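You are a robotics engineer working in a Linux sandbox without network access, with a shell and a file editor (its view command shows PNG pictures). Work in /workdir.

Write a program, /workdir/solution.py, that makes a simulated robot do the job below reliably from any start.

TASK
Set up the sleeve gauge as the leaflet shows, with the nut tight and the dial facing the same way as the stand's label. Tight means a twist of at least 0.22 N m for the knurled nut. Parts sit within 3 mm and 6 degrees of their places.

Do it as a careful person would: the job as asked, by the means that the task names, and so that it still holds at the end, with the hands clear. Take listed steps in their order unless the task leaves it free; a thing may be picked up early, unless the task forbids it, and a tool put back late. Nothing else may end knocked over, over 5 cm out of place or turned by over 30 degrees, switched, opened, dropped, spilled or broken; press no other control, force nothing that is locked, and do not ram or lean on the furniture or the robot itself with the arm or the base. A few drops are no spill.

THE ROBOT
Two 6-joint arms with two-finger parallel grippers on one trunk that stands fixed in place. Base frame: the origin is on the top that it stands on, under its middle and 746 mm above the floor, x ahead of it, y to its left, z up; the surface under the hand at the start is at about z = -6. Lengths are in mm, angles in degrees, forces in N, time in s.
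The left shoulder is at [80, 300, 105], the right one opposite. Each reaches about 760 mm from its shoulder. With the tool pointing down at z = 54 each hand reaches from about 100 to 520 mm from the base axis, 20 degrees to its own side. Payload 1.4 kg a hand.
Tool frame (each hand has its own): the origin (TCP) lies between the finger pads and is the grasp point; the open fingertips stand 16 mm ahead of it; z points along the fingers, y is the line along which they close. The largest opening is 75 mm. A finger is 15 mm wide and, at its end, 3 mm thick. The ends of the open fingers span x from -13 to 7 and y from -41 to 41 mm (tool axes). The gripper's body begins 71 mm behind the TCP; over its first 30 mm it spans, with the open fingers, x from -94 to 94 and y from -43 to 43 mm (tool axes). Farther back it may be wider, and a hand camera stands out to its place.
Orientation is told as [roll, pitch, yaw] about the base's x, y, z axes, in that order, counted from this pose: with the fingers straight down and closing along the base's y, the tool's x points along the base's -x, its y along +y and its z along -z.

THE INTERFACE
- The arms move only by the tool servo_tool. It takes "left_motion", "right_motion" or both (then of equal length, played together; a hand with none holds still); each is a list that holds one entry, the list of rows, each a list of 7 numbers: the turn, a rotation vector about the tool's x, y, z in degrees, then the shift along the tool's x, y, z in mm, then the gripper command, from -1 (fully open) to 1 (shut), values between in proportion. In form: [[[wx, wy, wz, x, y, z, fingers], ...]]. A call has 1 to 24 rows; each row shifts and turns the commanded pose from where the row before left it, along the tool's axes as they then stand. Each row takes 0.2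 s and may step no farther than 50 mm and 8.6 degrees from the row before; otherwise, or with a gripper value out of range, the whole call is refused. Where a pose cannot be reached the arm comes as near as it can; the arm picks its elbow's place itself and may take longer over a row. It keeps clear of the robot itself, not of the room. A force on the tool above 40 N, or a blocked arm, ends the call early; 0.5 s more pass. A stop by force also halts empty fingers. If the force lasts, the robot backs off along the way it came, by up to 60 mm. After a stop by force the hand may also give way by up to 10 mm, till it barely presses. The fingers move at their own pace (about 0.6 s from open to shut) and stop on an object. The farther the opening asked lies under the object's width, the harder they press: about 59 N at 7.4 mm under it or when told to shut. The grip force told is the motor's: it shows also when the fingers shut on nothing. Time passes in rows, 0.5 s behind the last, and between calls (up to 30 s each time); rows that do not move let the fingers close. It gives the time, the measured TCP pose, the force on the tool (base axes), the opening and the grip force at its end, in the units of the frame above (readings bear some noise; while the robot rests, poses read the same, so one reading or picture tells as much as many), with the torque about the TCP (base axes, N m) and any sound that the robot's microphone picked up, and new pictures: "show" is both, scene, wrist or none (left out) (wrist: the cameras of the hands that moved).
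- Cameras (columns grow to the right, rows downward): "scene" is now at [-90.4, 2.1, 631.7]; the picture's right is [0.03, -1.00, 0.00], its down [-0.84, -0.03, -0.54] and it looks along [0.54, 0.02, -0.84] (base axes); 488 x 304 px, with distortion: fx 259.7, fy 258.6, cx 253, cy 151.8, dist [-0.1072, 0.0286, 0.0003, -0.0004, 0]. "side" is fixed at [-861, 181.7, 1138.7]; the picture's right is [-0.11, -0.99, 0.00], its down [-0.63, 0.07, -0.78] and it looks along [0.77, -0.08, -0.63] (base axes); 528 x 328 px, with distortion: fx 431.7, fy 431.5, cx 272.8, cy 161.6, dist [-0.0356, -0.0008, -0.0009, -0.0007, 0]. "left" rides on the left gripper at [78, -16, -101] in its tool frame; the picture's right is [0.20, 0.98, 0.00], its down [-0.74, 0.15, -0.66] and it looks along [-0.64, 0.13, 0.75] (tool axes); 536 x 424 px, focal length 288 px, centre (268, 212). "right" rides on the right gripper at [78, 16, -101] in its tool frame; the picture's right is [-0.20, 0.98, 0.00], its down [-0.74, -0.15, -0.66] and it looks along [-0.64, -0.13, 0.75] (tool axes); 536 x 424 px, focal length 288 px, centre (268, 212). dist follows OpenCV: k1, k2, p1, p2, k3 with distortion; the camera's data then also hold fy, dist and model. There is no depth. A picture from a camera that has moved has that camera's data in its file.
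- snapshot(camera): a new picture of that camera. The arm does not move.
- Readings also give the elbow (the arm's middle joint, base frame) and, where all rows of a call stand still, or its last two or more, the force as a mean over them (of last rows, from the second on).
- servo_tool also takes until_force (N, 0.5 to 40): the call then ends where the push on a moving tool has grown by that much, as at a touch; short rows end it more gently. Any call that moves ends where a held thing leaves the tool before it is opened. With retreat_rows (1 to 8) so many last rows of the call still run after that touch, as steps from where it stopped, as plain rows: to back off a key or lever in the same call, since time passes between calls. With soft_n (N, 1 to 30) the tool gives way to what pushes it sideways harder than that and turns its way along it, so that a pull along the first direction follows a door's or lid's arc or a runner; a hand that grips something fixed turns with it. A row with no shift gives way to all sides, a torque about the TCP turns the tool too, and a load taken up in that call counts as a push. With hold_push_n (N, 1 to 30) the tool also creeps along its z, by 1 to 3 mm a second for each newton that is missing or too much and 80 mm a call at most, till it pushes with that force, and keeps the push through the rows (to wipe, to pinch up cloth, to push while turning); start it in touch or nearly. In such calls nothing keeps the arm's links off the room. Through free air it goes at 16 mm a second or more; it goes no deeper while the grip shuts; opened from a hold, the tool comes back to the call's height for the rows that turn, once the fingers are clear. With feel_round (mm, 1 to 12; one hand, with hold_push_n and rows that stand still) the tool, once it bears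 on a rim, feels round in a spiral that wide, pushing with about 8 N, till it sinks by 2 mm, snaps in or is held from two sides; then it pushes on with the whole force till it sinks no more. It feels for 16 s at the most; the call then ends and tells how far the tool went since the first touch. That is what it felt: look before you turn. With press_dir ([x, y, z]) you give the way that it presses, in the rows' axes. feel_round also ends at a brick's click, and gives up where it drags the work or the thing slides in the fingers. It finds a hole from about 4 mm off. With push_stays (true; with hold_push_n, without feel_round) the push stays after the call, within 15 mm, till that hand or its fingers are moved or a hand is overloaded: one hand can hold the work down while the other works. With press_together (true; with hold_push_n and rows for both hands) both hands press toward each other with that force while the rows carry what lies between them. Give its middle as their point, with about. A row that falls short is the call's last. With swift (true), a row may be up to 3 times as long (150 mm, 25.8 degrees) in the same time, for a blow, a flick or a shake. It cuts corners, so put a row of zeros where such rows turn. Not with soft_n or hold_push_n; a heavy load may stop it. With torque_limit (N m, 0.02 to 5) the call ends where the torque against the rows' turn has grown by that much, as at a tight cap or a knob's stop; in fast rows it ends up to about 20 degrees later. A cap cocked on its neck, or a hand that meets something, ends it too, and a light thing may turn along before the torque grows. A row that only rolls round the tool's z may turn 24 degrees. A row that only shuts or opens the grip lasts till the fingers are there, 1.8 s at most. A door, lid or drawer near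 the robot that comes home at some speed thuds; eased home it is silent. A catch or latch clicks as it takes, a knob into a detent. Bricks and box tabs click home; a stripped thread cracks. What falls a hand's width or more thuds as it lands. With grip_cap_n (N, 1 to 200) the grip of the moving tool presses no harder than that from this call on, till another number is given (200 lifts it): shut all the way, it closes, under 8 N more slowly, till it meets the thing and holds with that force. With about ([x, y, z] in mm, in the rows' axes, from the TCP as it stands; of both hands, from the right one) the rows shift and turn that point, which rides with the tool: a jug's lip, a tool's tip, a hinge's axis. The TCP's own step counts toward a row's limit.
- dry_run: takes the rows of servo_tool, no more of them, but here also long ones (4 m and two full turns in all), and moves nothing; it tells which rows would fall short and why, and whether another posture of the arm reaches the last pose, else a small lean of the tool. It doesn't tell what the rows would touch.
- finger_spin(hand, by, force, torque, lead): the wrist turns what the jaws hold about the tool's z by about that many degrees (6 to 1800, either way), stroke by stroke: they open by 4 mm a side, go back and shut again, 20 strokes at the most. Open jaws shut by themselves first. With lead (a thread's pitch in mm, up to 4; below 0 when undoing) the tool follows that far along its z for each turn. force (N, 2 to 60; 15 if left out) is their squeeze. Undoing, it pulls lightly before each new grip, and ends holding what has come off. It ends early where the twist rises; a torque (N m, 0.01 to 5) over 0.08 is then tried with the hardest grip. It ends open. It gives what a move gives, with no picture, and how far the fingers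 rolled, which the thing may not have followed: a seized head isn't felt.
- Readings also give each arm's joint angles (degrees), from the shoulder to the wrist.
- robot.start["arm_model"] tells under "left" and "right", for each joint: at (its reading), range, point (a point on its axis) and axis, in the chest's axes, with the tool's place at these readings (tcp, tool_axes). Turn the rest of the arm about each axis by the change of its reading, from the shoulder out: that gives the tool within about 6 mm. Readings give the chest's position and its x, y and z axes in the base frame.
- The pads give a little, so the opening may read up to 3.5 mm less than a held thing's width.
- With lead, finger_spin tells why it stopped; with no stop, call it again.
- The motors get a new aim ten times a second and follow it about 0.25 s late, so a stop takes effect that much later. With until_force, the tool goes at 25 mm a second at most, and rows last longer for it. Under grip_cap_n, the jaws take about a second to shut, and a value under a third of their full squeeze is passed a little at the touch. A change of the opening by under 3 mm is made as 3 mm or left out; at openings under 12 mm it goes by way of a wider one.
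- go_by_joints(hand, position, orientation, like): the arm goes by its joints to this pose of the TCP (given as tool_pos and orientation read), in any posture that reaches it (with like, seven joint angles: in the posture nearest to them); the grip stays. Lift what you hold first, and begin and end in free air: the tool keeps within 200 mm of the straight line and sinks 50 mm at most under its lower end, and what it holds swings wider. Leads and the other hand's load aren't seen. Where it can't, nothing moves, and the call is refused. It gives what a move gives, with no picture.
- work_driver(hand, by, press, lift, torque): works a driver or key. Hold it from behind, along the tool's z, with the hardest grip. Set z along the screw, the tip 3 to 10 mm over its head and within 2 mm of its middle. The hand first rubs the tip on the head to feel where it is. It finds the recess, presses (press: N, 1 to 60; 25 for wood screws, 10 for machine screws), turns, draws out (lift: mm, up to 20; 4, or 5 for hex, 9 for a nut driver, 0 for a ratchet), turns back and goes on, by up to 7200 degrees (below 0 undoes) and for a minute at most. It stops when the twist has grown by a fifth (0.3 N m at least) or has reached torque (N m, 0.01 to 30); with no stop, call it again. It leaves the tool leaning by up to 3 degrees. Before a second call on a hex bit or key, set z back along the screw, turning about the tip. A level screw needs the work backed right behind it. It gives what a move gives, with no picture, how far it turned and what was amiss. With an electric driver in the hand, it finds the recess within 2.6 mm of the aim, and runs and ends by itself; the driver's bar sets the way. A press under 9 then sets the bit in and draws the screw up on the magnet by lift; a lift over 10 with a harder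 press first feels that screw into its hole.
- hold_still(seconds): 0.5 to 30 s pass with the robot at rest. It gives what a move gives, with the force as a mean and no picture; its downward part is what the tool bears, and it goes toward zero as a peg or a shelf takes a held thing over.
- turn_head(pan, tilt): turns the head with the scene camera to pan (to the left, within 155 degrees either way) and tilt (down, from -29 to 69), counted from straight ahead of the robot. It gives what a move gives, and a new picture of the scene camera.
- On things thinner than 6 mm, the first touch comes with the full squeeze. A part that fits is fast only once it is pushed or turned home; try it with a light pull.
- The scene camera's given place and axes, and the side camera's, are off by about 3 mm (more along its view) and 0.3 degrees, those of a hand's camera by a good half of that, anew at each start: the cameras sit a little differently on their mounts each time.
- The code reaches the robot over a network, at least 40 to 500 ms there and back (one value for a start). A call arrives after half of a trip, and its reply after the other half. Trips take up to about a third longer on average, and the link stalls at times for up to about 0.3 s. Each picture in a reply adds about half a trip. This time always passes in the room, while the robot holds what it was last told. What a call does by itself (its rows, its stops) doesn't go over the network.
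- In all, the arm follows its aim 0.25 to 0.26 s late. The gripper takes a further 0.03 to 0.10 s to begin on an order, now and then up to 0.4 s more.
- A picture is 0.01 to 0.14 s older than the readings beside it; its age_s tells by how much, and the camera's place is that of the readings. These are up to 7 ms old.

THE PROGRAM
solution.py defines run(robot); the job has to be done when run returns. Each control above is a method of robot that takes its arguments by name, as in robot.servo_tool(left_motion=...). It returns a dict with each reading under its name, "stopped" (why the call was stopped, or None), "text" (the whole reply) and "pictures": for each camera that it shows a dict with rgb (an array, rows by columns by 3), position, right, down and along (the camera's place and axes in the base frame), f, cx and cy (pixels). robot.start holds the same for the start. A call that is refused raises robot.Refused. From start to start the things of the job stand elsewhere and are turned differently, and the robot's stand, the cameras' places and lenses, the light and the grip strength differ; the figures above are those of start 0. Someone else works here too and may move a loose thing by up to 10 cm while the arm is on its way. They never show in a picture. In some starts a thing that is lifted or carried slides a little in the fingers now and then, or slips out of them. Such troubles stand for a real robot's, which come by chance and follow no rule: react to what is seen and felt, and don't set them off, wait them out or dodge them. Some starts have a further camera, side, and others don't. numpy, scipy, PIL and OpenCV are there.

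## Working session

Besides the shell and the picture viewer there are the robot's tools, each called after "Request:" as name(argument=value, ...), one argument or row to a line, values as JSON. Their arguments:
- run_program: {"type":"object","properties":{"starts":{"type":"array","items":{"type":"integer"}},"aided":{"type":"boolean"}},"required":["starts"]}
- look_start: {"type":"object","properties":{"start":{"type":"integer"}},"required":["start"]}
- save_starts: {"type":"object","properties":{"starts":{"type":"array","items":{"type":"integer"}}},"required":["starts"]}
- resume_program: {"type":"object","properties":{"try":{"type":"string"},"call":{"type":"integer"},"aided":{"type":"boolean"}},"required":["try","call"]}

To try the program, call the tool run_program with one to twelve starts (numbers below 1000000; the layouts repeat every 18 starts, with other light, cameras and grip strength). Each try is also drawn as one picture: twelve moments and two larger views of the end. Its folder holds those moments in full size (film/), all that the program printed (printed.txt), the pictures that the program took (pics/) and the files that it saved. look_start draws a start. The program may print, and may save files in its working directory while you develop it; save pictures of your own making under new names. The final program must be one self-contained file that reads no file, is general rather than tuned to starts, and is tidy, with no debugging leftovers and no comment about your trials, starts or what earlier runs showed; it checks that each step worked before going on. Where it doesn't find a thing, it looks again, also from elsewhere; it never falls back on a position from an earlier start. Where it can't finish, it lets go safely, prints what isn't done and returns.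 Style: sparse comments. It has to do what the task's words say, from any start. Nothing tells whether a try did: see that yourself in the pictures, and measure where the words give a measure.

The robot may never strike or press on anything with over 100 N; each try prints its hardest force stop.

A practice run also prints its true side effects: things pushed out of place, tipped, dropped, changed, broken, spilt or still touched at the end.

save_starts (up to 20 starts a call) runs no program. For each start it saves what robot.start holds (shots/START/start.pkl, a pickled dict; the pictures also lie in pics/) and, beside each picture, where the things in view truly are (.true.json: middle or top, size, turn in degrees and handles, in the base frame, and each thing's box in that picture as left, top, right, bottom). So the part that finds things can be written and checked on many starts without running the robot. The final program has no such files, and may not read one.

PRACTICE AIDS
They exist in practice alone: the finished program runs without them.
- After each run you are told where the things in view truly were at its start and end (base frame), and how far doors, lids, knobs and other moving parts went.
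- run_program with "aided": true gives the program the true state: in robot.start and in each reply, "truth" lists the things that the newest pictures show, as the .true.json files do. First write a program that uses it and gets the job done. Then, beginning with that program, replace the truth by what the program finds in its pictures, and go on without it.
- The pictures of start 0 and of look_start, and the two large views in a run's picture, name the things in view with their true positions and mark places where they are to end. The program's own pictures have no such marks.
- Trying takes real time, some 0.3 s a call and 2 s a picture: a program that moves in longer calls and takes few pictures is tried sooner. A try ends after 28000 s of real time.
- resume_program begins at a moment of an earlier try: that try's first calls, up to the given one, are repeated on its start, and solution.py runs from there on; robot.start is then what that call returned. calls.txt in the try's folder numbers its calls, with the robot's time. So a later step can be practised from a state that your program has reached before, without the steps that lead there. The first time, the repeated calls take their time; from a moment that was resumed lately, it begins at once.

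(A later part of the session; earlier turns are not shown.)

```bash
cd /workdir && cat src/e_rig.py src/f_arm.py src/g_room.py
```

```text
# ------------------------------------------------------------- calibration

class Linkage:
    """One arm's kinematics with the errors that its readings do not show."""

    OFFSET, SHIFT, SAG, PLAY = slice(0, 6), slice(6, 9), slice(9, 15), 15
    LEAN, HEIGHT, MOUNT = slice(16, 18), 18, slice(19, 25)
    SPREAD = np.r_[1, 1, 1, 3, 2, 3, [30] * 3, 0.01, 0.1, 0.15, 0.3, 0.3, 0.1, 0.1, 0.3, 0.5, 7, [0.25] * 3, [2] * 3]
    WORKING = np.array([0, 25, -10, -15, 0, 0.0])

    def __init__(self, hand, start):
        model = start['arm_model'][hand]
        self.hand, self.out = hand, 1 if hand == 'left' else -1
        self.base = pose(p=np.r_[model['point'][0][:2], 0] + start['chest position'])
        self.sign = np.array([-self.out, 1, 1, 1, self.out, self.out])
        self.limits = np.sort((np.array(model['range'])[REAL_JOINTS].T - ZERO) * self.sign, 0)
        self.mount = inv(self.reported(start)) @ camera_pose(start['pictures'][hand])
        self.expected, self.spread = np.zeros(len(self.SPREAD)), self.SPREAD.copy()
        self.expected[[self.SAG.start + 4, self.PLAY, self.HEIGHT]] = 0.5, -0.1, 4
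        self.error = self.expected.copy()

    def reported(self, reply):
        roll, pitch, yaw = reply[f'{self.hand}_orientation']
        return pose(turn(Z * yaw) @ turn(Y * pitch) @ turn(X * roll) @ DOWN, reply[f'{self.hand}_tool_pos'])

    @property
    def footing(self):
        return nudge(self.base, np.r_[self.error[self.LEAN], 0, 0, 0, self.error[self.HEIGHT]])

    @property
    def camera(self):
        return nudge(self.mount, self.error[self.MOUNT])

    @property
    def prior(self):
        """Precision of the expected errors; offsets and shift nearly cancel at the fingertips."""
        frames = chain(self.base, self.WORKING)
        tip = self.influence(frames, 0, 0, frames[-1][:3, 3])[3:]
        tip[:, self.SHIFT.stop:] = 0
        return np.diag(self.spread ** -2.0) + tip.T @ tip / 16

    def check_mount(self, picture):
        """Finds how the camera sits from the outline of the open fingers."""
        view = View(picture)
        view.T = self.mount
        fit = Fit([view], FINGERS, np.eye(4), [0.1, 0.1, 0.1, 2, 2, 2], reach=14)
        if fit.score > 0.5:
            self.error[self.MOUNT] = self.expected[self.MOUNT] = gap(self.mount, inv(fit.T) @ self.mount)
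            self.spread[self.MOUNT] = 0.15, 0.15, 0.15, 0.4, 0.3, 0.5

    def levers(self, q):
        """The hand's lever about each joint, in decimetres."""
        *joints, tool = chain(self.base, q)
        hand = (tool @ [-44, 0, -90, 1])[..., :3]
        return np.stack([np.cross(hand - F[..., :3, 3], F[..., :3, :3] @ axis)[..., 2]
                         for F, axis in zip(joints, AXES)], -1) / 100

    def slack(self, q, side):
        return self.error[self.OFFSET] + self.error[self.SAG] * self.levers(q) + np.eye(6)[0] * side * self.error[self.PLAY]

    def share(self, frames):
        """How much of the shift holds: it fades where it would bend the elbow by over ten degrees."""
        upper, fore = ((frames[k + 1] - frames[k])[..., :3, 3] for k in (1, 2))
        bend = np.degrees(abs((upper + fore) @ self.error[self.SHIFT]) / norm(np.cross(upper, fore), axis=-1))
        return 10 / np.fmax(bend, 10)[..., None]

    def frames(self, q, side=0):
        frames = chain(self.footing, q + self.slack(q, side))
        return pose(p=self.share(frames) * self.error[self.SHIFT]) @ frames

    def joints(self, tool, side=0):
        share = 0
        for _ in range(7):
            q = joints_for(self.footing, pose(p=-share * self.error[self.SHIFT]) @ tool)
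            share, before = np.where(np.isnan(q[..., :1]), share / 2, self.share(chain(self.base, q))), share
            if np.allclose(share, before, atol=0.003):
                break
        return q - self.slack(q - self.error[self.OFFSET], side)

    def reach(self, tool):
        """The posture for a pose, and the room that the joints have there, as read and truly."""
        q = self.joints(tool)
        return q, np.minimum(self.room(q), self.room(joints_for(self.footing, tool)) + 2)

    def room(self, q):
        """Degrees left to the nearest joint limit."""
        return np.nan_to_num(np.minimum(q - self.limits[0], self.limits[1] - q).min(-1), nan=-99)

    def influence(self, frames, levers, side, point):
        """How each error nudges a pose at this point that rides with the camera."""
        def about(axes, origins):
            return np.c_[axes, np.radians(np.cross(axes, point - origins))].T
        tool = frames[-1]
        joints = about([F[:3, :3] @ axis for F, axis in zip(frames, AXES)], np.array(frames)[:6, :3, 3])
        slide, share = np.eye(6)[:, 3:], self.share(frames)
        lost = np.outer(self.error[self.SHIFT], (frames[3] - frames[1])[:3, 3])
        kept = np.eye(3) if share == 1 else share * (np.eye(3) - lost / lost.trace())
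        return np.c_[joints, slide @ kept, joints * levers, joints[:, 0] * side,
                     about([X, Y], self.base[:3, 3]), slide[:, 2],
                     about(tool[:3, :3].T, (tool @ self.mount)[:3, 3]), slide @ tool[:3, :3]]


class Landmark:
    """Something that rests at a known height and tilt; its place and heading are estimated."""

    def __init__(self, T):
        self.T = T


class Calibration:
    """Estimates the arms' errors and the landmarks' places from all sightings so far."""

    FREE = np.eye(6)[:, 2:5]
    NOISE = np.diag([0.2, 0.2, 0.12, 0.35, 0.35, 0.35]) ** 2

    def __init__(self, arms):
        self.arms, self.sightings = arms, []

    def add(self, view, landmark, fit):
        self.sightings.append((view.arm, view.q, view.side, view.arm.levers(view.q), landmark,
                               inv(view.T) @ fit.T, inv(fit.doubt(view) + self.NOISE)))

    def solve(self, rounds=2):
        marks = list(dict.fromkeys(s[4] for s in self.sightings))
        n = len(Linkage.SPREAD)
        slots = {arm: n * i + np.arange(n) for i, arm in enumerate(self.arms)}
        slots.update({mark: 2 * n + 3 * i + np.arange(3) for i, mark in enumerate(marks)})
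        for _ in range(rounds):
            H = block_diag(*[arm.prior for arm in self.arms], *[np.diag([0.01, 1e-4, 1e-4])] * len(marks))
            pull = np.zeros(len(H))
            pull[:2 * n] = np.concatenate([arm.prior @ (arm.expected - arm.error) for arm in self.arms])
            heights = [Linkage.HEIGHT, n + Linkage.HEIGHT]
            H[np.ix_(heights, heights)] += [[1e4, -1e4], [-1e4, 1e4]]
            for arm, q, side, levers, mark, local, weight in self.sightings:
                frames = arm.frames(q, side)
                seen = frames[-1] @ arm.camera @ local
                miss = gap(seen, mark.T)
                J = np.c_[arm.influence(frames, levers, side, seen[:3, 3]), -self.FREE]
                JW = J.T @ weight / (1 + miss @ weight @ miss / 12) ** 0.7
                slot = np.r_[slots[arm], slots[mark]]
                H[np.ix_(slot, slot)] += JW @ J
                pull[slot] += JW @ miss
            step = np.linalg.solve(H, pull)
            for arm in self.arms:
                arm.error += step[slots[arm]]
            for mark in marks:
                mark.T = nudge(mark.T, self.FREE @ step[slots[mark]])


# ------------------------------------------------------------------ motion

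class Arm(Linkage):
    """Drives one arm; `aim` is the commanded posture, `q` the one that is read."""

    DRAG = np.array([0.3, 0.8, 0.5, 0.55, 0.48, 0.38])

    def __init__(self, robot, hand):
        super().__init__(hand, robot.start)
        self.robot, self.reply = robot, robot.start
        self.q = self.aim = joints_for(self.base, self.reported(robot.start))
        self.side, self.opening = 0.0, 75.0
        self.load, self.hold, self.barred = None, None, np.zeros((0, 6))

    @property
    def tool(self):
        return self.frames(self.q, self.side)[-1]

    @property
    def width(self):
        return self.reply[f'{self.hand}_gripper_width']

    @property
    def parked(self):
        return np.allclose(self.aim, PARK, atol=[3, 3, 3, 12, 5, 5])

    @property
    def twist(self):
        return self.reply[f'{self.hand}_moment'][2]

    def balls(self, q, opening, links=(2, 3)):
        frames = self.frames(q)
        groups = [(frames[-1], hand_balls(opening, self.out))] + [(frames[k], np.array(LINK_BALLS[k])) for k in links]
        return np.concatenate([apply(F, b[:, :3]) for F, b in groups], -2), np.concatenate([b[:, 3] for _, b in groups])

    def read(self, reply, aims=()):
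        """Takes in a reply, and follows which side of its gear play the first joint is on."""
        motor, self.reply, self.q = self.q[0], reply, joints_for(self.base, self.reported(reply))
        for aim, drag in [(a[0], self.DRAG[0] + 0.15) for a in aims] + [(self.q[0], 0)]:
            moved = np.clip(motor, aim - drag, aim + drag) - motor
            motor += moved
            self.side = np.clip(self.side + moved / max(0.03, -self.error[self.PLAY]), -1, 1)

    def motion(self, aims):
        poses = chain(self.base, np.vstack([self.aim, *aims]))[-1]
        return {f'{self.hand}_motion': [[[*map(float, turn_of(D)), *map(float, D[:3, 3]), float(1 - self.opening / 37.5)]
                                         for D in inv(poses[:-1]) @ poses[1:]]]}

    def send(self, aims, **options):
        self.read(self.robot.servo_tool(**self.motion(aims), **options), aims)
        self.aim = np.array(aims[-1])
        if self.reply['stopped']:
            self.aim = self.q
            raise Setback(f"the {self.hand} arm {self.reply['stopped']}")
        if 'short by' in self.reply['text']:
            self.aim = self.q
            self.bar(aims[-1])
            raise Setback(f'the {self.hand} arm fell short')

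    def permits(self, postures):
        """Asks the robot whether it would go this way, and remembers where it would not."""
        path = filled(np.vstack([self.aim, *postures]), 1)
        path = path[np.linspace(0, len(path) - 1, 25).astype(int)]
        try:
            short = re.search(r'\(row (\d+)', self.robot.dry_run(**self.motion(path[1:]))['text'])
        except self.robot.Refused:
            return True
        if short:
            note('    BARRED', path[int(short[1])].round(), short[1], short.string[short.end():][:50])
            self.bar(path[int(short[1])])
        return not short

    def bar(self, q):
        self.barred = np.vstack([self.barred, q])

    def risk(self, q, first=0):
        """Up to 1 near a barred posture."""
        return np.exp(-(((q[:, None] - self.barred[first:]) / [10, 10, 12, 12, 12, 25]) ** 2).sum(2)).max(1, initial=0)

    def follow(self, postures, pace=1.0):
        """Runs through the postures, easing in and out."""
        path = filled(np.vstack([self.aim, *postures]), 1)
        poses = chain(self.base, path)[-1]
        steps = np.diff(poses, axis=0)
        turns = np.degrees(norm(steps[:, :3, :3], axis=(1, 2))) / np.sqrt(2)
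        rows = np.r_[0, np.cumsum(np.max([norm(steps[:, :3, 3], axis=1) / 30, turns / 5.4,
                                          abs(np.diff(path, axis=0)).max(1) / 6], 0))] / pace
        calls = int(rows[-1] / 23) + 1
        t = np.linspace(0, 1, int(rows[-1] / calls) + 2)[1:]
        for call in range(calls):
            at = (call + t * t * (3 - 2 * t)) * rows[-1] / calls
            self.send(np.array([np.interp(at, rows, joint) for joint in path.T]).T)

    def posture(self, tool):
        q = self.joints(tool, self.side)
        if self.room(q).min() < -3:
            raise Setback(f'the {self.hand} arm cannot reach there')
        return q

    def glide(self, tool, pace=0.4):
        """A straight move, with the aim leading each joint by its friction."""
        start = self.tool
        way = gap(start, tool)
        self.trail([nudge(start, way * t) for t in np.linspace(0, 1, int(norm(way) / 4) + 2)[1:]], pace)

    def trail(self, tools, pace):
        path = self.posture(np.array(tools))
        lead, aims = np.clip(self.aim - self.q, -self.DRAG, self.DRAG), []
        for before, q in zip([self.q, *path], path):
            lead = np.clip(lead + 5 * (q - before), -self.DRAG, self.DRAG)
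            aims.append(np.clip(q + lead, *self.limits))
        self.follow(aims, pace)

    def correct(self, tool, point=PAD, firmness=0.7):
        """One step toward a pose. It moves as few joints as will do, since each one stops a little off."""
        frames = self.frames(self.q, self.side)
        at = apply(frames[-1], point)
        weight = np.array([0.8, 0.8, 0.8, 1, 1, 0.6])
        J = self.influence(frames, 0, 0, at)[:, :6] * weight[:, None]
        miss = np.r_[gap(frames[-1], tool)[:3], apply(tool, point) - at] * weight
        used = np.array(list(itertools.product((0, 1), repeat=6)))[1:]
        steps = np.linalg.pinv(J * used[:, None]) @ miss * used
        scatter = (norm(J, axis=0) * [0.09, 0.1, 0.14, 0.1, 0.08, 0.08]) ** 2
        step = steps[np.argmin(((steps @ J.T - miss) ** 2).sum(1) + used @ scatter + 0.02 * (steps ** 2).sum(1))]
        way = np.sign(step)
        step[0] -= self.error[self.PLAY] * (way[0] - self.side) * abs(way[0])
        lead = self.aim - self.q
        lead = np.where(way, way * np.clip(way * lead, 0.9 * self.DRAG, self.DRAG + firmness),
                        np.clip(lead, -0.8 * self.DRAG, 0.8 * self.DRAG))
        self.follow([np.clip(self.q + step + lead, *self.limits)], 0.15)

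    def settle(self, tool, point=PAD, tolerance=1.0, tries=6):
        for _ in range(tries):
            miss = apply(tool, point) - apply(self.tool, point)
            if norm(miss) < tolerance and norm(gap(self.tool, tool)[:3]) < 1.2 * tolerance:
                return True
            self.correct(tool, point)
        return False

    def grip(self, opening):
        if min(opening, 75) != self.opening or abs(self.width - self.opening) > 3:
            self.opening = min(opening, 75)
            self.send([self.aim] * 3)

    def relax(self):
        self.follow([self.q + np.clip(self.aim - self.q, -self.DRAG / 2, self.DRAG / 2)], 0.4)

    def regain(self):
        """Sets the robot's own aim to a known pose; a stop of either arm changes it."""
        position, orientation, like = (list(map(float, self.reply[f'{self.hand}_{key}']))
                                       for key in ('tool_pos', 'orientation', 'joint angles'))
        with contextlib.suppress(self.robot.Refused):
            reply = self.robot.go_by_joints(hand=self.hand, position=position, orientation=orientation, like=like)
            self.aim = self.q
            self.read(reply)

    def picture(self):
        self.send([self.aim], show='wrist')
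        return self.reply['pictures'][self.hand]


# ---------------------------------------------------------------- planning

PARK = np.array([0, -30, 12, -6, 0, 0.0])
GUARD = 16  # the robot keeps about this far from itself


class Room:
    """Distance to the nearest obstacle; solids count from their top down to the table."""

    CORNER, CELL, FAR = np.array([-330, -780, 0]), 3, 78

    def __init__(self, solids, balls=(), within=None, margin=0):
        self.field = np.full((420, 520, 190), self.FAR, np.uint8) if within is None else within.field.copy()
        for solid in solids:
            low, block = self.window(solid.min(0) * [1, 1, 0] - margin, solid.max(0) + margin)
            free = np.ones(block.shape[:2], np.uint8)
            if block.size:
                cells = np.rint((solid - self.CORNER) / self.CELL - low).astype(np.int32)
                cv2.fillConvexPoly(free, cv2.convexHull(cells[:, [1, 0]].copy()), 0)
                aside = cv2.distanceTransform(free, cv2.DIST_L2, 5).clip(0, 99) * self.CELL
                above = (np.arange(block.shape[2], dtype=np.float32) * self.CELL - float(solid[:, 2].max())).clip(0)
                distance = np.sqrt(aside[..., None] ** 2 + above ** 2) + 0.5 - margin
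                np.minimum(block, distance.clip(0), out=block, casting='unsafe')
        for centre, radius in zip(*balls):
            low, block = self.window(centre - radius, centre + radius)
            cells = np.ogrid[tuple(map(slice, block.shape))]
            square = sum((i * self.CELL + d).astype(np.float32) ** 2 for i, d in zip(cells, self.CORNER + low * self.CELL - centre))
            np.minimum(block, (np.sqrt(square) - float(radius)).clip(0), out=block, casting='unsafe')

    def window(self, low, high):
        low, high = (((p - self.CORNER) / self.CELL).astype(int).clip(0) for p in (low - self.FAR, high + self.FAR))
        return low, self.field[tuple(map(slice, low, high))]

    def distance(self, points):
        cells = np.rint((points - self.CORNER) / self.CELL).astype(int)
        return self.field.ravel()[np.ravel_multi_index(np.moveaxis(cells, -1, 0), self.field.shape, 'clip')]

    def clearances(self, arm, q, opening):
        """Free space round each of the arm's balls in these postures."""
        centres, radii = arm.balls(q, opening)
        free = np.minimum(self.distance(centres), centres[..., 2]) - radii
        hand = slice(len(hand_balls(0, 0)))
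        local = apply(inv(arm.frames(q)[1]), centres[:, hand])
        local[..., 2] -= local[..., 2].clip(0, LINKS[2, 2])
        from_upper_arm = norm(local, axis=-1) - radii[hand] - 48
        from_upper_arm[:, :-3] -= GUARD
        free[:, hand] = np.minimum(free[:, hand], from_upper_arm)
        return free

    def clearance(self, arm, q):
        free = self.clearances(arm, q, arm.width).min(1)
        if arm.load:
            points = apply(arm.frames(q)[-1] @ arm.hold, arm.load.shape.edges[::len(arm.load.shape.edges) // 90, :3])
            free = np.minimum(free, np.minimum(self.distance(points), points[..., 2]).min(1))
        return free

    def route(self, arm, goal):
        """The shortest of some ways to a posture that stays clear of everything."""
        start, rise = arm.q, -np.eye(6)[1]
        ends = [(start + rise * a, goal + rise * b) for a, b in itertools.product((0, 5, 12, 22, 35), repeat=2)]
        tucked = [np.r_[q[0], PARK[1:4], 0, q[5]] for q in (start, (start + goal) / 2, goal)]
        rng = np.random.default_rng(0)
        detours = [[], tucked[1:2], tucked[::2]] + [[q] for q in tucked[1] + rng.normal(size=(12, 6)) * 22]
        routes = [np.array([start, a, *detour, b, goal]) for a, b in ends for detour in detours]
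        routes.sort(key=lambda r: norm(np.diff(r, axis=0), axis=1).sum())
        margins, tight = self.clearance(arm, np.array([start, goal])), []
        known = len(arm.barred)
        for route in routes:
            path = filled(route, 1.5)
            if arm.room(route[1:]).min() < min(0, arm.room(start)) or arm.risk(path, known).max() > 0.8:
                continue
            needed = np.minimum(margins - 3 + norm(path[:, None] - [start, goal], axis=2), 22).min(1)
            spare = (self.clearance(arm, path) - needed).min()
            if spare >= 0 and arm.permits(route[1:]):
                return route[1:]
            if -4 < spare < 0:
                tight.append((spare, route[1:]))
        for _, route in sorted(tight, key=lambda option: -option[0])[:4]:
            if arm.permits(route):
                return route
        arm.bar(goal)
        raise Setback(f'there is no clear way for the {arm.hand} arm')

    def vantage(self, arm, point, distance, earlier=()):
        """The cost and posture of a good look at a point, unlike the earlier camera poses."""
        azimuth, tilt, roll, stretch = np.random.default_rng(0).uniform((0, 0, 0, 0.9), (360, 60, 360, 1.4), (5000, 4)).T
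        tools = spin(Z, azimuth) @ spin(Y, tilt) @ spin(Z, roll) @ pose(DOWN)
        sight = apply(tools, [unit([-0.45, 0.1 * arm.out, 0.9])])[:, 0]
        eyes = point - sight * distance * stretch[:, None]
        tools[:, :3, 3] = eyes - (tools @ arm.camera)[:, :3, 3]
        q, room = arm.reach(tools)
        cost = norm((q - arm.q) * [1, 1, 1, 1, 1, 0.5], axis=1) / 90 + (angle(sight, -Z) / 35) ** 4 + 2 * stretch
        for T in earlier:
            cost += 2 * np.exp(-(angle(sight, point - T[:3, 3]) / 30) ** 2) + 0.4 * (tools @ arm.camera)[:, :3, 0] @ T[:3, 0]
        rays = point - sight[:, None] * np.linspace(70, distance * 0.9, 10)[:, None]
        cost += 0.2 * (25.0 - self.distance(rays).min(1)).clip(0) + 10 * arm.risk(q)
        good = np.flatnonzero(room > 4)
        good = good[self.clearances(arm, q[good], 75).min(1) > 25] if len(good) else good
        if not len(good):
            return np.inf, None
        best = good[cost[good].argmin()]
        return cost[best], q[best]

    def stations(self, arm, poses, grasps, widths, lift, margin=3.0):
        """Cost (poses by grasps) of holding a part there, with room to come straight down by lift."""
        tools = poses[:, None] @ grasps
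        cost = np.full(tools.shape[:2], np.inf)
        for width in np.unique(widths):
            where = np.nonzero((tools[..., 2, 2] < -0.25) & (abs(tools[..., 2, 1]) < 0.6) & (widths == width))
            q, room = arm.reach(up(np.array([0, lift]))[:, None] @ tools[where])
            room = room.min(0)
            where, q, room = tuple(w[room > margin] for w in where), q[0, room > margin], room[room > margin]
            if not len(room):
                continue
            T = tools[where]
            free = self.clearances(arm, q, min(width + 12, 75))
            tips, rest = free[:, :6].min(1), free[:, 6:].min(1)
            floor = apply(T, FINGERTIP)[..., 2].min(1) - abs(T[:, 2, 1]) * (width / 2 + 6)
            value = ((angle(T[:, :3, 2], -Z) / 30) ** 2 + (T[:, 2, 1] / 0.2) ** 2 + 1.5 * np.exp((margin - room) / 4)
                     + 4 * np.exp(-rest / 5) + np.exp(-tips / 3) + (q[:, 4] / 65) ** 6 + (q[:, 2].clip(None, 0) / 55) ** 6
                     + 12 * arm.risk(q))
            cost[where] = np.where((floor > margin / 2 - 1) & (tips > margin / 2 - 2.6) & (rest > margin - 3), value, np.inf)
        return cost
```

```bash
cd /workdir && cat src/h_scene.py
```

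```text
# --------------------------------------------------------------- the scene

SURVEY = np.array([[10, -20, 10, -11, -20, 55], [-45, -5, -10, -6, -5, 70], [-63, -20, 15, -11, -10, 70],
                   [-63, -20, 20, -11, 45, -105], [-35, -5, 5, -11, 30, -105], [-10, 0, 0, -6, 30, -110],
                   [-5, -10, 25, -26, 35, -105]], float)
TABLE = np.moveaxis(np.mgrid[-90:810:3, -720:720:3, 0:1][..., 0], 0, 2).astype(np.float32)


def ramp(value, low, high):
    return np.clip((value - low) / (high - low), 0, 1)


def likeness(colour, hues):
    """How much brightness, redness and yellowness (logarithms, against the table) look like a material."""
    bright, red, yellow = np.moveaxis(hues, -1, 0)
    warm = red + yellow
    black = ramp(bright, -0.4, -0.9) * ramp(warm, 0.25, 0.05)
    return {'blue': lambda: ramp(warm, -0.3, -0.5) * ramp(yellow, -0.05, -0.2),
            'red': lambda: ramp(red, 0.4, 0.7),
            'wood': lambda: ramp(warm, 0.15, 0.35) * ramp(red, 0.6, 0.4),
            'brass': lambda: ramp(yellow, 0.2, 0.6) * ramp(red, 0.6, 0.4),
            'black': lambda: np.maximum(black, 0.5 * ramp(warm, -0.1, -0.25)),
            'dial': lambda: np.maximum(black, ramp(warm, -0.03, -0.12) * ramp(bright, -0.3, 0.1)),
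            'steel': lambda: ramp(warm, -0.04, -0.18),
            'table': lambda: ramp(np.hypot(red, yellow), 0.14, 0.07)}[colour]()


class HandView(View):
    def __init__(self, arm):
        super().__init__(arm.picture())
        self.arm, self.q, self.side = arm, arm.q, arm.side
        self.cover([apply(inv(arm.camera), solid) for solid in hand_solids(arm.width)], 3)
        self.place()

    def place(self):
        self.T = self.arm.frames(self.q, self.side)[-1] @ self.arm.camera

    def hues(self):
        r, g, b = np.moveaxis(np.log(cv2.GaussianBlur(self.rgb, (0, 0), 1) + 10), 2, 0)
        return np.dstack([g - float(np.percentile(g[self.clear > 0], 70)), r - g, g - b])

    def looks_like(self, colour, points):
        uv = self.project(points)
        return likeness(colour, sample(self.hues, uv) - self.arm.table_hue), self.shows(uv)

    def worth(self, points, others=()):
        """How well the view shows these points."""
        seen = self.shows(self.project(points))
        for shape, T in others:
            seen[seen] = ~shape.hides(apply(inv(T), points[seen]), apply(inv(T), self.T[:3, 3]))
        return seen.mean() ** 2 * 300 / norm(points.mean(0) - self.T[:3, 3])


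class Scene:
    """What is known of the table, and the looking that keeps it up to date."""

    def __init__(self, robot):
        self.robot = robot
        self.arms = [Arm(robot, hand) for hand in ('left', 'right')]
        self.calibration = Calibration(self.arms)
        self.parts = catalogue()
        self.vee, self.sleeve, self.spacer, self.beam, self.washer, self.nut, self.dial = self.parts
        self.stand, self.leaflet = Thing('stand', STAND, 'blue'), Thing('leaflet', LEAFLET, None)
        self.holder, self.rest = Thing('dial holder', HOLDER, 'wood'), Thing('sleeve rest', REST, 'wood')
        self.stand.rests = [up(PLATE)]
        self.things = [self.stand, self.leaflet, self.holder, self.rest, *self.parts]
        self.views, self.bare = [], None
        self.feet = Shape([], MAST + [apply(arm.base @ up(-100), solid) for arm in self.arms
                                      for solid in (tube(0, 52, 0, 145) + box(0, 0, 84, 204, 0, 8)).solids])
        unknown = box(350, 0, 700, 1400, 0, 100) + box(750, 0, 560, 1400, 0, 268) + box(750, 0, 660, 1400, 0, 170)
        guarded = [box(*arm.base[:2, 3], 72, 192, 0, 56).solids[0] for arm in self.arms] + [MAST[0] * [1, 1.1, 1.1] + X * 8]
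        self.body = Room(self.feet.solids + guarded, margin=GUARD)
        self.fixed = Room(unknown.solids, within=self.body)

    def other(self, arm):
        return self.arms[arm is self.arms[0]]

    def others(self, *but):
        poses = {thing: thing.T for thing in self.things} | {a.load: a.tool @ a.hold for a in self.arms if a.load}
        return [(thing.shape, T) for thing, T in poses.items() if T is not None and thing not in but]

    def room(self, arm, *but):
        """What one arm has to keep clear of while the other one is parked."""
        loose = self.others(self.leaflet, self.stand, arm.load, *but)
        centres, radii = self.other(arm).balls(PARK, 75, (1, 2, 3))
        return Room([apply(T, solid) for shape, T in loose for solid in shape.solids], (centres, radii + 2 * GUARD), self.fixed)

    def move(self, arm, q):
        arm.follow(self.room(arm).route(arm, q))

    def park(self, arm):
        if not arm.parked:
            self.move(arm, PARK)

    def inspect(self, point, distance, count, arms=None, earlier=()):
        """Pictures of a point from different sides."""
        views, rooms = [], {arm: self.room(arm) for arm in arms or self.arms}
        for _ in range(count):
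            eyes = [view.T for view in (*earlier, *views)]
            options = [(*room.vantage(arm, point, distance, eyes), arm) for arm, room in rooms.items()]
            _, q, arm = min(options, key=lambda option: option[0] + option[2].parked)
            if q is not None:
                self.park(self.other(arm))
                self.move(arm, q)
                arm.grip(75)
                views.append(self.look(arm))
        return views

    def look(self, arm):
        self.views = self.views[-15:] + [HandView(arm)]
        return self.views[-1]

    def recalibrate(self, rounds=2):
        self.calibration.solve(rounds)
        for view in self.views:
            view.place()

    def best_views(self, views, thing, centre, count):
        points = np.vstack([circle(r * thing.radius, 8) for r in (0.4, 0.9)]) + centre
        blocks = [(self.feet, np.eye(4))] + [(LEAFLET, self.leaflet.T)] * (self.leaflet.T is not None)
        worth = np.array([view.worth(points, blocks) for view in views])
        return [views[i] for i in np.argsort(-worth)[:count] if worth[i] > max(0.08, 0.3 * worth.max())]

    def chart(self, views, colour, height):
        """A map of the table that tells where the views show this material."""
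        found, shown = 0, 0.3
        for view in views:
            like, seen = view.looks_like(colour, TABLE + Z * height)
            weight = seen * (400 / norm(TABLE - view.T[:3, 3], axis=2)) ** 2
            found, shown = found + like * weight, shown + weight
        return (found / shown).astype(np.float32)

    def taken(self, *but):
        """A map of the table that tells where known things stand."""
        mask = np.zeros(TABLE.shape[:2], np.uint8)
        for shape, T in self.others(*but) + [(self.feet, np.eye(4))]:
            for solid in shape.solids:
                cells = np.rint((apply(T, solid) - TABLE[0, 0]) / 3).astype(np.int32)
                cv2.fillConvexPoly(mask, cv2.convexHull(cells[:, [1, 0]].copy()), 1)
        return cv2.dilate(mask, np.ones((5, 5))) > 0

    def blobs(self, views, thing, count):
        """Likely places for a thing, by its colour."""
        size = np.ptp(apply(thing.rests[0], thing.shape.corners), axis=0)
        chart = self.chart(views, thing.colour, min(0.7 * size[2], 25))
        taken, blur = self.taken(thing, self.rest), np.sqrt(size[0] * size[1]) / 10
        chart[taken] = 0
        chart = (cv2.GaussianBlur(chart, (0, 0), blur) - cv2.GaussianBlur(chart, (0, 0), 2.5 * blur)) * ~taken
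        peaks = (chart == ndimage.maximum_filter(chart, 15)) & (chart > 0.04)
        return TABLE[peaks][np.argsort(-chart[peaks])[:count]].astype(float)

    def judge(self, views, thing, T, spread):
        """Fits a thing in each view by itself; gives a score for edges and colour, and the fits."""
        others = [(shape, at) for shape, at in self.others(thing) if norm((at - T)[:3, 3]) < 220]
        fits = [Fit([view], thing.shape, T, spread, others) for view in views]
        counts = np.array([fit.count for fit in fits]) + 1e-6
        likes = [view.looks_like(thing.colour, apply(fit.T, thing.inside)) for view, fit in zip(views, fits)]
        colour = sum(like @ seen for like, seen in likes) / (sum(seen.sum() for _, seen in likes) + 1)
        edges = counts @ [fit.score for fit in fits] / max(counts.sum(), 40)
        return edges * min(1, 0.3 + 1.5 * colour), list(zip(views, fits)), edges, colour

    def locate(self, views, thing, places, rests, radius=18, spread=(1, 1, 4, 4, 4, 3)):
        """The best score, pose and fits for a thing lying in one of these ways near one of these places."""
        guesses = []
        for place in places:
            near = self.best_views(views, thing, place + Z * 15, 4)
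            for k, rest in enumerate(rests * bool(near)):
                usual = 1 if k == 0 else 0.85
                found = search(near[:3], thing.shape, flat(place, thing.headings(rest)) @ rest, radius, count=2)
                guesses += [(match * usual, usual, T, near) for match, T in found]
        best = (0, None, [])
        for match, usual, T, near in sorted(guesses, key=lambda g: -g[0])[:5]:
            fit = Fit(near, thing.shape, T, [0.01, 0.01, 5, 5, 5, 0.01], self.others(thing))
            score, fits, edges, colour = self.judge(near, thing, fit.T, spread)
            score *= usual * min(1, 0.5 + fit.score)
            note('   ', thing.name, fit.T[:3, 3].round(), f'{heading(fit.T[:3, 0]):.0f} match {match:.2f} joint {fit.score:.2f} edges {edges:.2f} colour {colour:.2f} n {len(near)} = {score:.2f}')
            best = max(best, (score, fit.T, fits), key=lambda b: b[0])
        return best

    def adopt(self, thing, T, fits):
        thing.T, thing.level = T, True
        for view, fit in fits:
            if fit.score > 0.33 and fit.count > 30:
                self.calibration.add(view, thing.mark, fit)
        self.recalibrate(3)
        if thing is self.sleeve and abs(T[2, 3] - thing.rests[0][2, 3]) < 1:
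            self.rest.T = flat(thing.T[:3, 3] * [1, 1, 0], heading(thing.T[:3, 2]) + 90)

    def find_stand(self, arm):
        """The arm is not calibrated yet, so each view is searched by itself."""
        stand, spread = self.stand, [3, 3, 4, 12, 12, 12]
        views = [view for view in self.views if view.arm is arm]
        places = self.blobs(self.views, stand, 3) if stand.T is None else [stand.T[:3, 3] * [1, 1, 0]]
        for place in places:
            found = 0
            for view in self.best_views(views, stand, place, 5):
                yaws = every(5) if stand.T is None else heading(stand.T[:3, 0]) + np.arange(-8, 9, 4)
                guesses = search([view], STAND, flat(place + Z * PLATE, yaws), 56, 4)
                fit = max((Fit([view], STAND, T, spread, reach=12) for _, T in guesses), key=lambda f: f.score)
                note('    stand', arm.hand, fit.T[:3, 3].round(), f'{heading(fit.T[:3, 0]):.0f} match {guesses[0][0]:.2f} {fit.score:.2f}', fit.count)
                if fit.score > 0.36 and fit.count > 120:
                    if stand.T is None:
                        stand.T = flat(np.r_[fit.T[:2, 3], PLATE], heading(fit.T[:3, 0]))
                    self.calibration.add(view, stand.mark, fit)
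                    self.recalibrate(6)
                    found, place = found + 1, stand.T[:3, 3] * [1, 1, 0]
            if found:
                return True
        return False

    def find_leaflet(self):
        """Its printed face is the one large patch that is full of edges."""
        across, along = np.mgrid[-1.2:1.3:0.3, -0.12:1.13:0.248].reshape(2, -1)
        points = np.outer(across, X * 210) + np.outer(along, [0, 162, 262]) - Y * 96
        sign = np.where((abs(across) < 1) & (abs(along - 0.5) < 0.5), 1, -0.7)
        places = np.mgrid[420:860:20, -460:470:24, 0:1].reshape(3, -1).T
        poses = flat(places[:, None], np.arange(-170, -9, 8)).reshape(-1, 4, 4)
        points, score = apply(poses, points), 0
        for view in self.views:
            busy = cv2.blur((np.hypot(view.du, view.dv)[..., 0] > 4 + view.grain) * view.clear * np.float32(1), (21, 21))
            uv = view.project(points)
            score = score + ((np.minimum(sample(busy, uv), 0.3) - 0.15) * view.shows(uv)) @ sign
        T = poses[score.argmax()]
        views = [view for view in self.views if len(view.trace(LEAFLET, T)[0]) > 30]
        if views:
            T = search(views, LEAFLET, T @ spin(Z, np.arange(-12, 13, 2)), 48, 4)[0][1]
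            fit = Fit(views, LEAFLET, T, [0.01, 0.01, 2, 8, 8, 0.01])
            note('    leaflet', score.max(), fit.score, gap(poses[score.argmax()], fit.T))
            self.leaflet.T = fit.T

    def sweep(self):
        """Pictures of the whole table."""
        views = []
        for arm in self.arms:
            self.park(self.other(arm))
            for q in SURVEY * [arm.out, 1, 1, 1, arm.out, arm.out]:
                self.move(arm, q)
                views.append(self.look(arm))
            uvs = [(view, view.project(TABLE[70:200:3, 110:370:3])) for view in views[-len(SURVEY):]]
            arm.table_hue = np.median(np.vstack([sample(v.hues, uv)[v.shows(uv)] for v, uv in uvs]), 0) * [0, 1, 1]
        return views

    def survey(self):
        for arm in self.arms:
            if arm.reply is self.robot.start:
                arm.check_mount(arm.reply['pictures'][arm.hand])
                arm.follow([np.r_[arm.q[0], PARK[1:]], PARK])
                arm.regain()
        views = self.sweep()
        for arm in self.arms:
            self.find_stand(arm)
        self.find_leaflet()
        if self.stand.T is None:
            raise Setback('the stand is not in sight')
        self.bare = self.chart(views, 'table', 0) > 0.3
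        for thing in (self.beam, self.holder, self.spacer, self.sleeve, self.dial, self.vee, self.nut):
            score, T, fits = self.locate(views, thing, self.blobs(views, thing, 4), thing.rests[:2])
            if score > 0.3:
                self.adopt(thing, T, fits)
        solids = STAND.moved(self.stand.T).solids
        if self.leaflet.T is not None:
            solids += (LEAFLET + box(0, 336, 1600, 400, 0, 600)).moved(self.leaflet.T).solids
        self.fixed = Room(solids, within=self.body)
        for arm in self.arms[::-1]:
            for view in self.inspect(apply(self.stand.T, Z * 20), 230, 3, [arm]):
                self.sight(view, self.stand, 3)
        return True

    def sight(self, view, thing, doubt=1.0):
        """Measures a thing afresh where it is expected; gives its pose as this view has it."""
        spread, others = np.array([0.3, 0.3, 2, 3, 3, 1.2]) * doubt, self.others(thing)
        fits = [Fit([view], thing.shape, thing.T, spread * scale, others, reach) for scale, reach in ((0.4, 5), (1, 12))]
        if max(fit.score for fit in fits) < 0.36:
            for _, T in search([view], thing.shape, [thing.T], 20, 2):
                fits.append(Fit([view], thing.shape, T, spread * 2, others, 12))
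                fits[-1].score -= 0.06
        fit = max(fits, key=lambda f: f.score)
        note('    sight', thing.name, f'{fit.score:.2f} n{fit.count}', gap(thing.T, fit.T), 'WIDE' * (fits.index(fit) > 1))
        if fit.score < 0.25 or fit.count < 25:
            return None
        if not thing.level:
            return fit.blend(view, thing.T, np.eye(6))
        local = inv(view.T) @ fit.T
        self.calibration.add(view, thing.mark, fit)
        self.recalibrate()
        fit.T = view.T @ local
        miss = gap(thing.T, fit.T)
        surprise = miss @ np.linalg.solve(fit.doubt(view) + Calibration.NOISE, miss)
        return fit.blend(view, thing.T, max(3, surprise / 6) * Calibration.NOISE)

    def leads(self, part):
        """Places where a part may be: where it was last, then what ever wider looks suggest."""
        if part is self.washer and part.T is None and self.holder.T is not None:
            part.T = self.holder.T @ shift(40, 0, 25)
        if part.T is not None:
            last = part.T[:3, 3]
            yield last, not part.level
            views = self.inspect(last, 360, 2)
            score, T, _ = self.locate(views, part, self.blobs(views, part, 6), part.rests)
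            if score > 0.2:
                yield T[:3, 3], False
        views = self.sweep()
        places = self.blobs(views, part, 8)
        score, T, _ = self.locate(views, part, places, part.rests)
        if score > 0.2:
            yield T[:3, 3], False
        for place in places[:4]:
            yield place + Z * 20, True

    def vacant(self, part, T):
        """Whether there is room for a part among the other things."""
        points = apply(T, 0.9 * part.shape.corners)
        return np.any([shape.holds(apply(inv(at), points)) for shape, at in self.others(part, self.leaflet)], 0).mean() < 0.35

    def locate_askew(self, views, part, place):
        """As locate, for a part that may lean in any way."""
        rng = np.random.default_rng(0)
        poses = pose(Rotation.from_quat(rng.normal(size=(300 if part.round else 2500, 4))).as_matrix(), place)
        poses = list(poses) + [part.T] * (part.T is not None)
        for radius, step, count, scatter in ((20, 4, 14, 7), (8, 4, 6, 3), (4, 2, 4, 0)):
            found = [T for _, T in search(views, part.shape, poses, radius, step, count, level=False)]
            poses = found + [nudge(T, np.r_[d, 0, 0, 0]) for T in found for d in rng.normal(size=(60, 3)) * scatter]
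        fit = max((Fit(views, part.shape, T, [5] * 6, self.others(part)) for T in found),
                  key=lambda f: f.score * self.vacant(part, f.T))
        note('    askew', part.name, fit.T[:3, 3], fit.T[:3, 2], fit.score, self.judge(views, part, fit.T, [2] * 6)[::2])
        return self.judge(views, part, fit.T, [2] * 6)[0] * self.vacant(part, fit.T), fit.T

    def find(self, part):
        """Makes sure of a part's pose by a close look from two sides."""
        for place, askew in self.leads(part):
            views = self.inspect(place, 210, 2)
            rests = part.rests
            if part.T is not None and part.level:
                rests = [shift(*-part.T[:2, 3], 0) @ part.T] + rests
            score, T, fits = self.locate(views, part, [place * [1, 1, 0]], rests, 24)
            if askew:
                tilted_score, tilted = self.locate_askew(views + self.inspect(place, 260, 1, earlier=views), part, place)
                if tilted_score > max(0.42, score + 0.08):
                    part.T, part.level = tilted, False
                    return
            if score > 0.38:
                return self.adopt(part, T, fits)
        raise Setback(f'the {part.name} is not in sight')
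```

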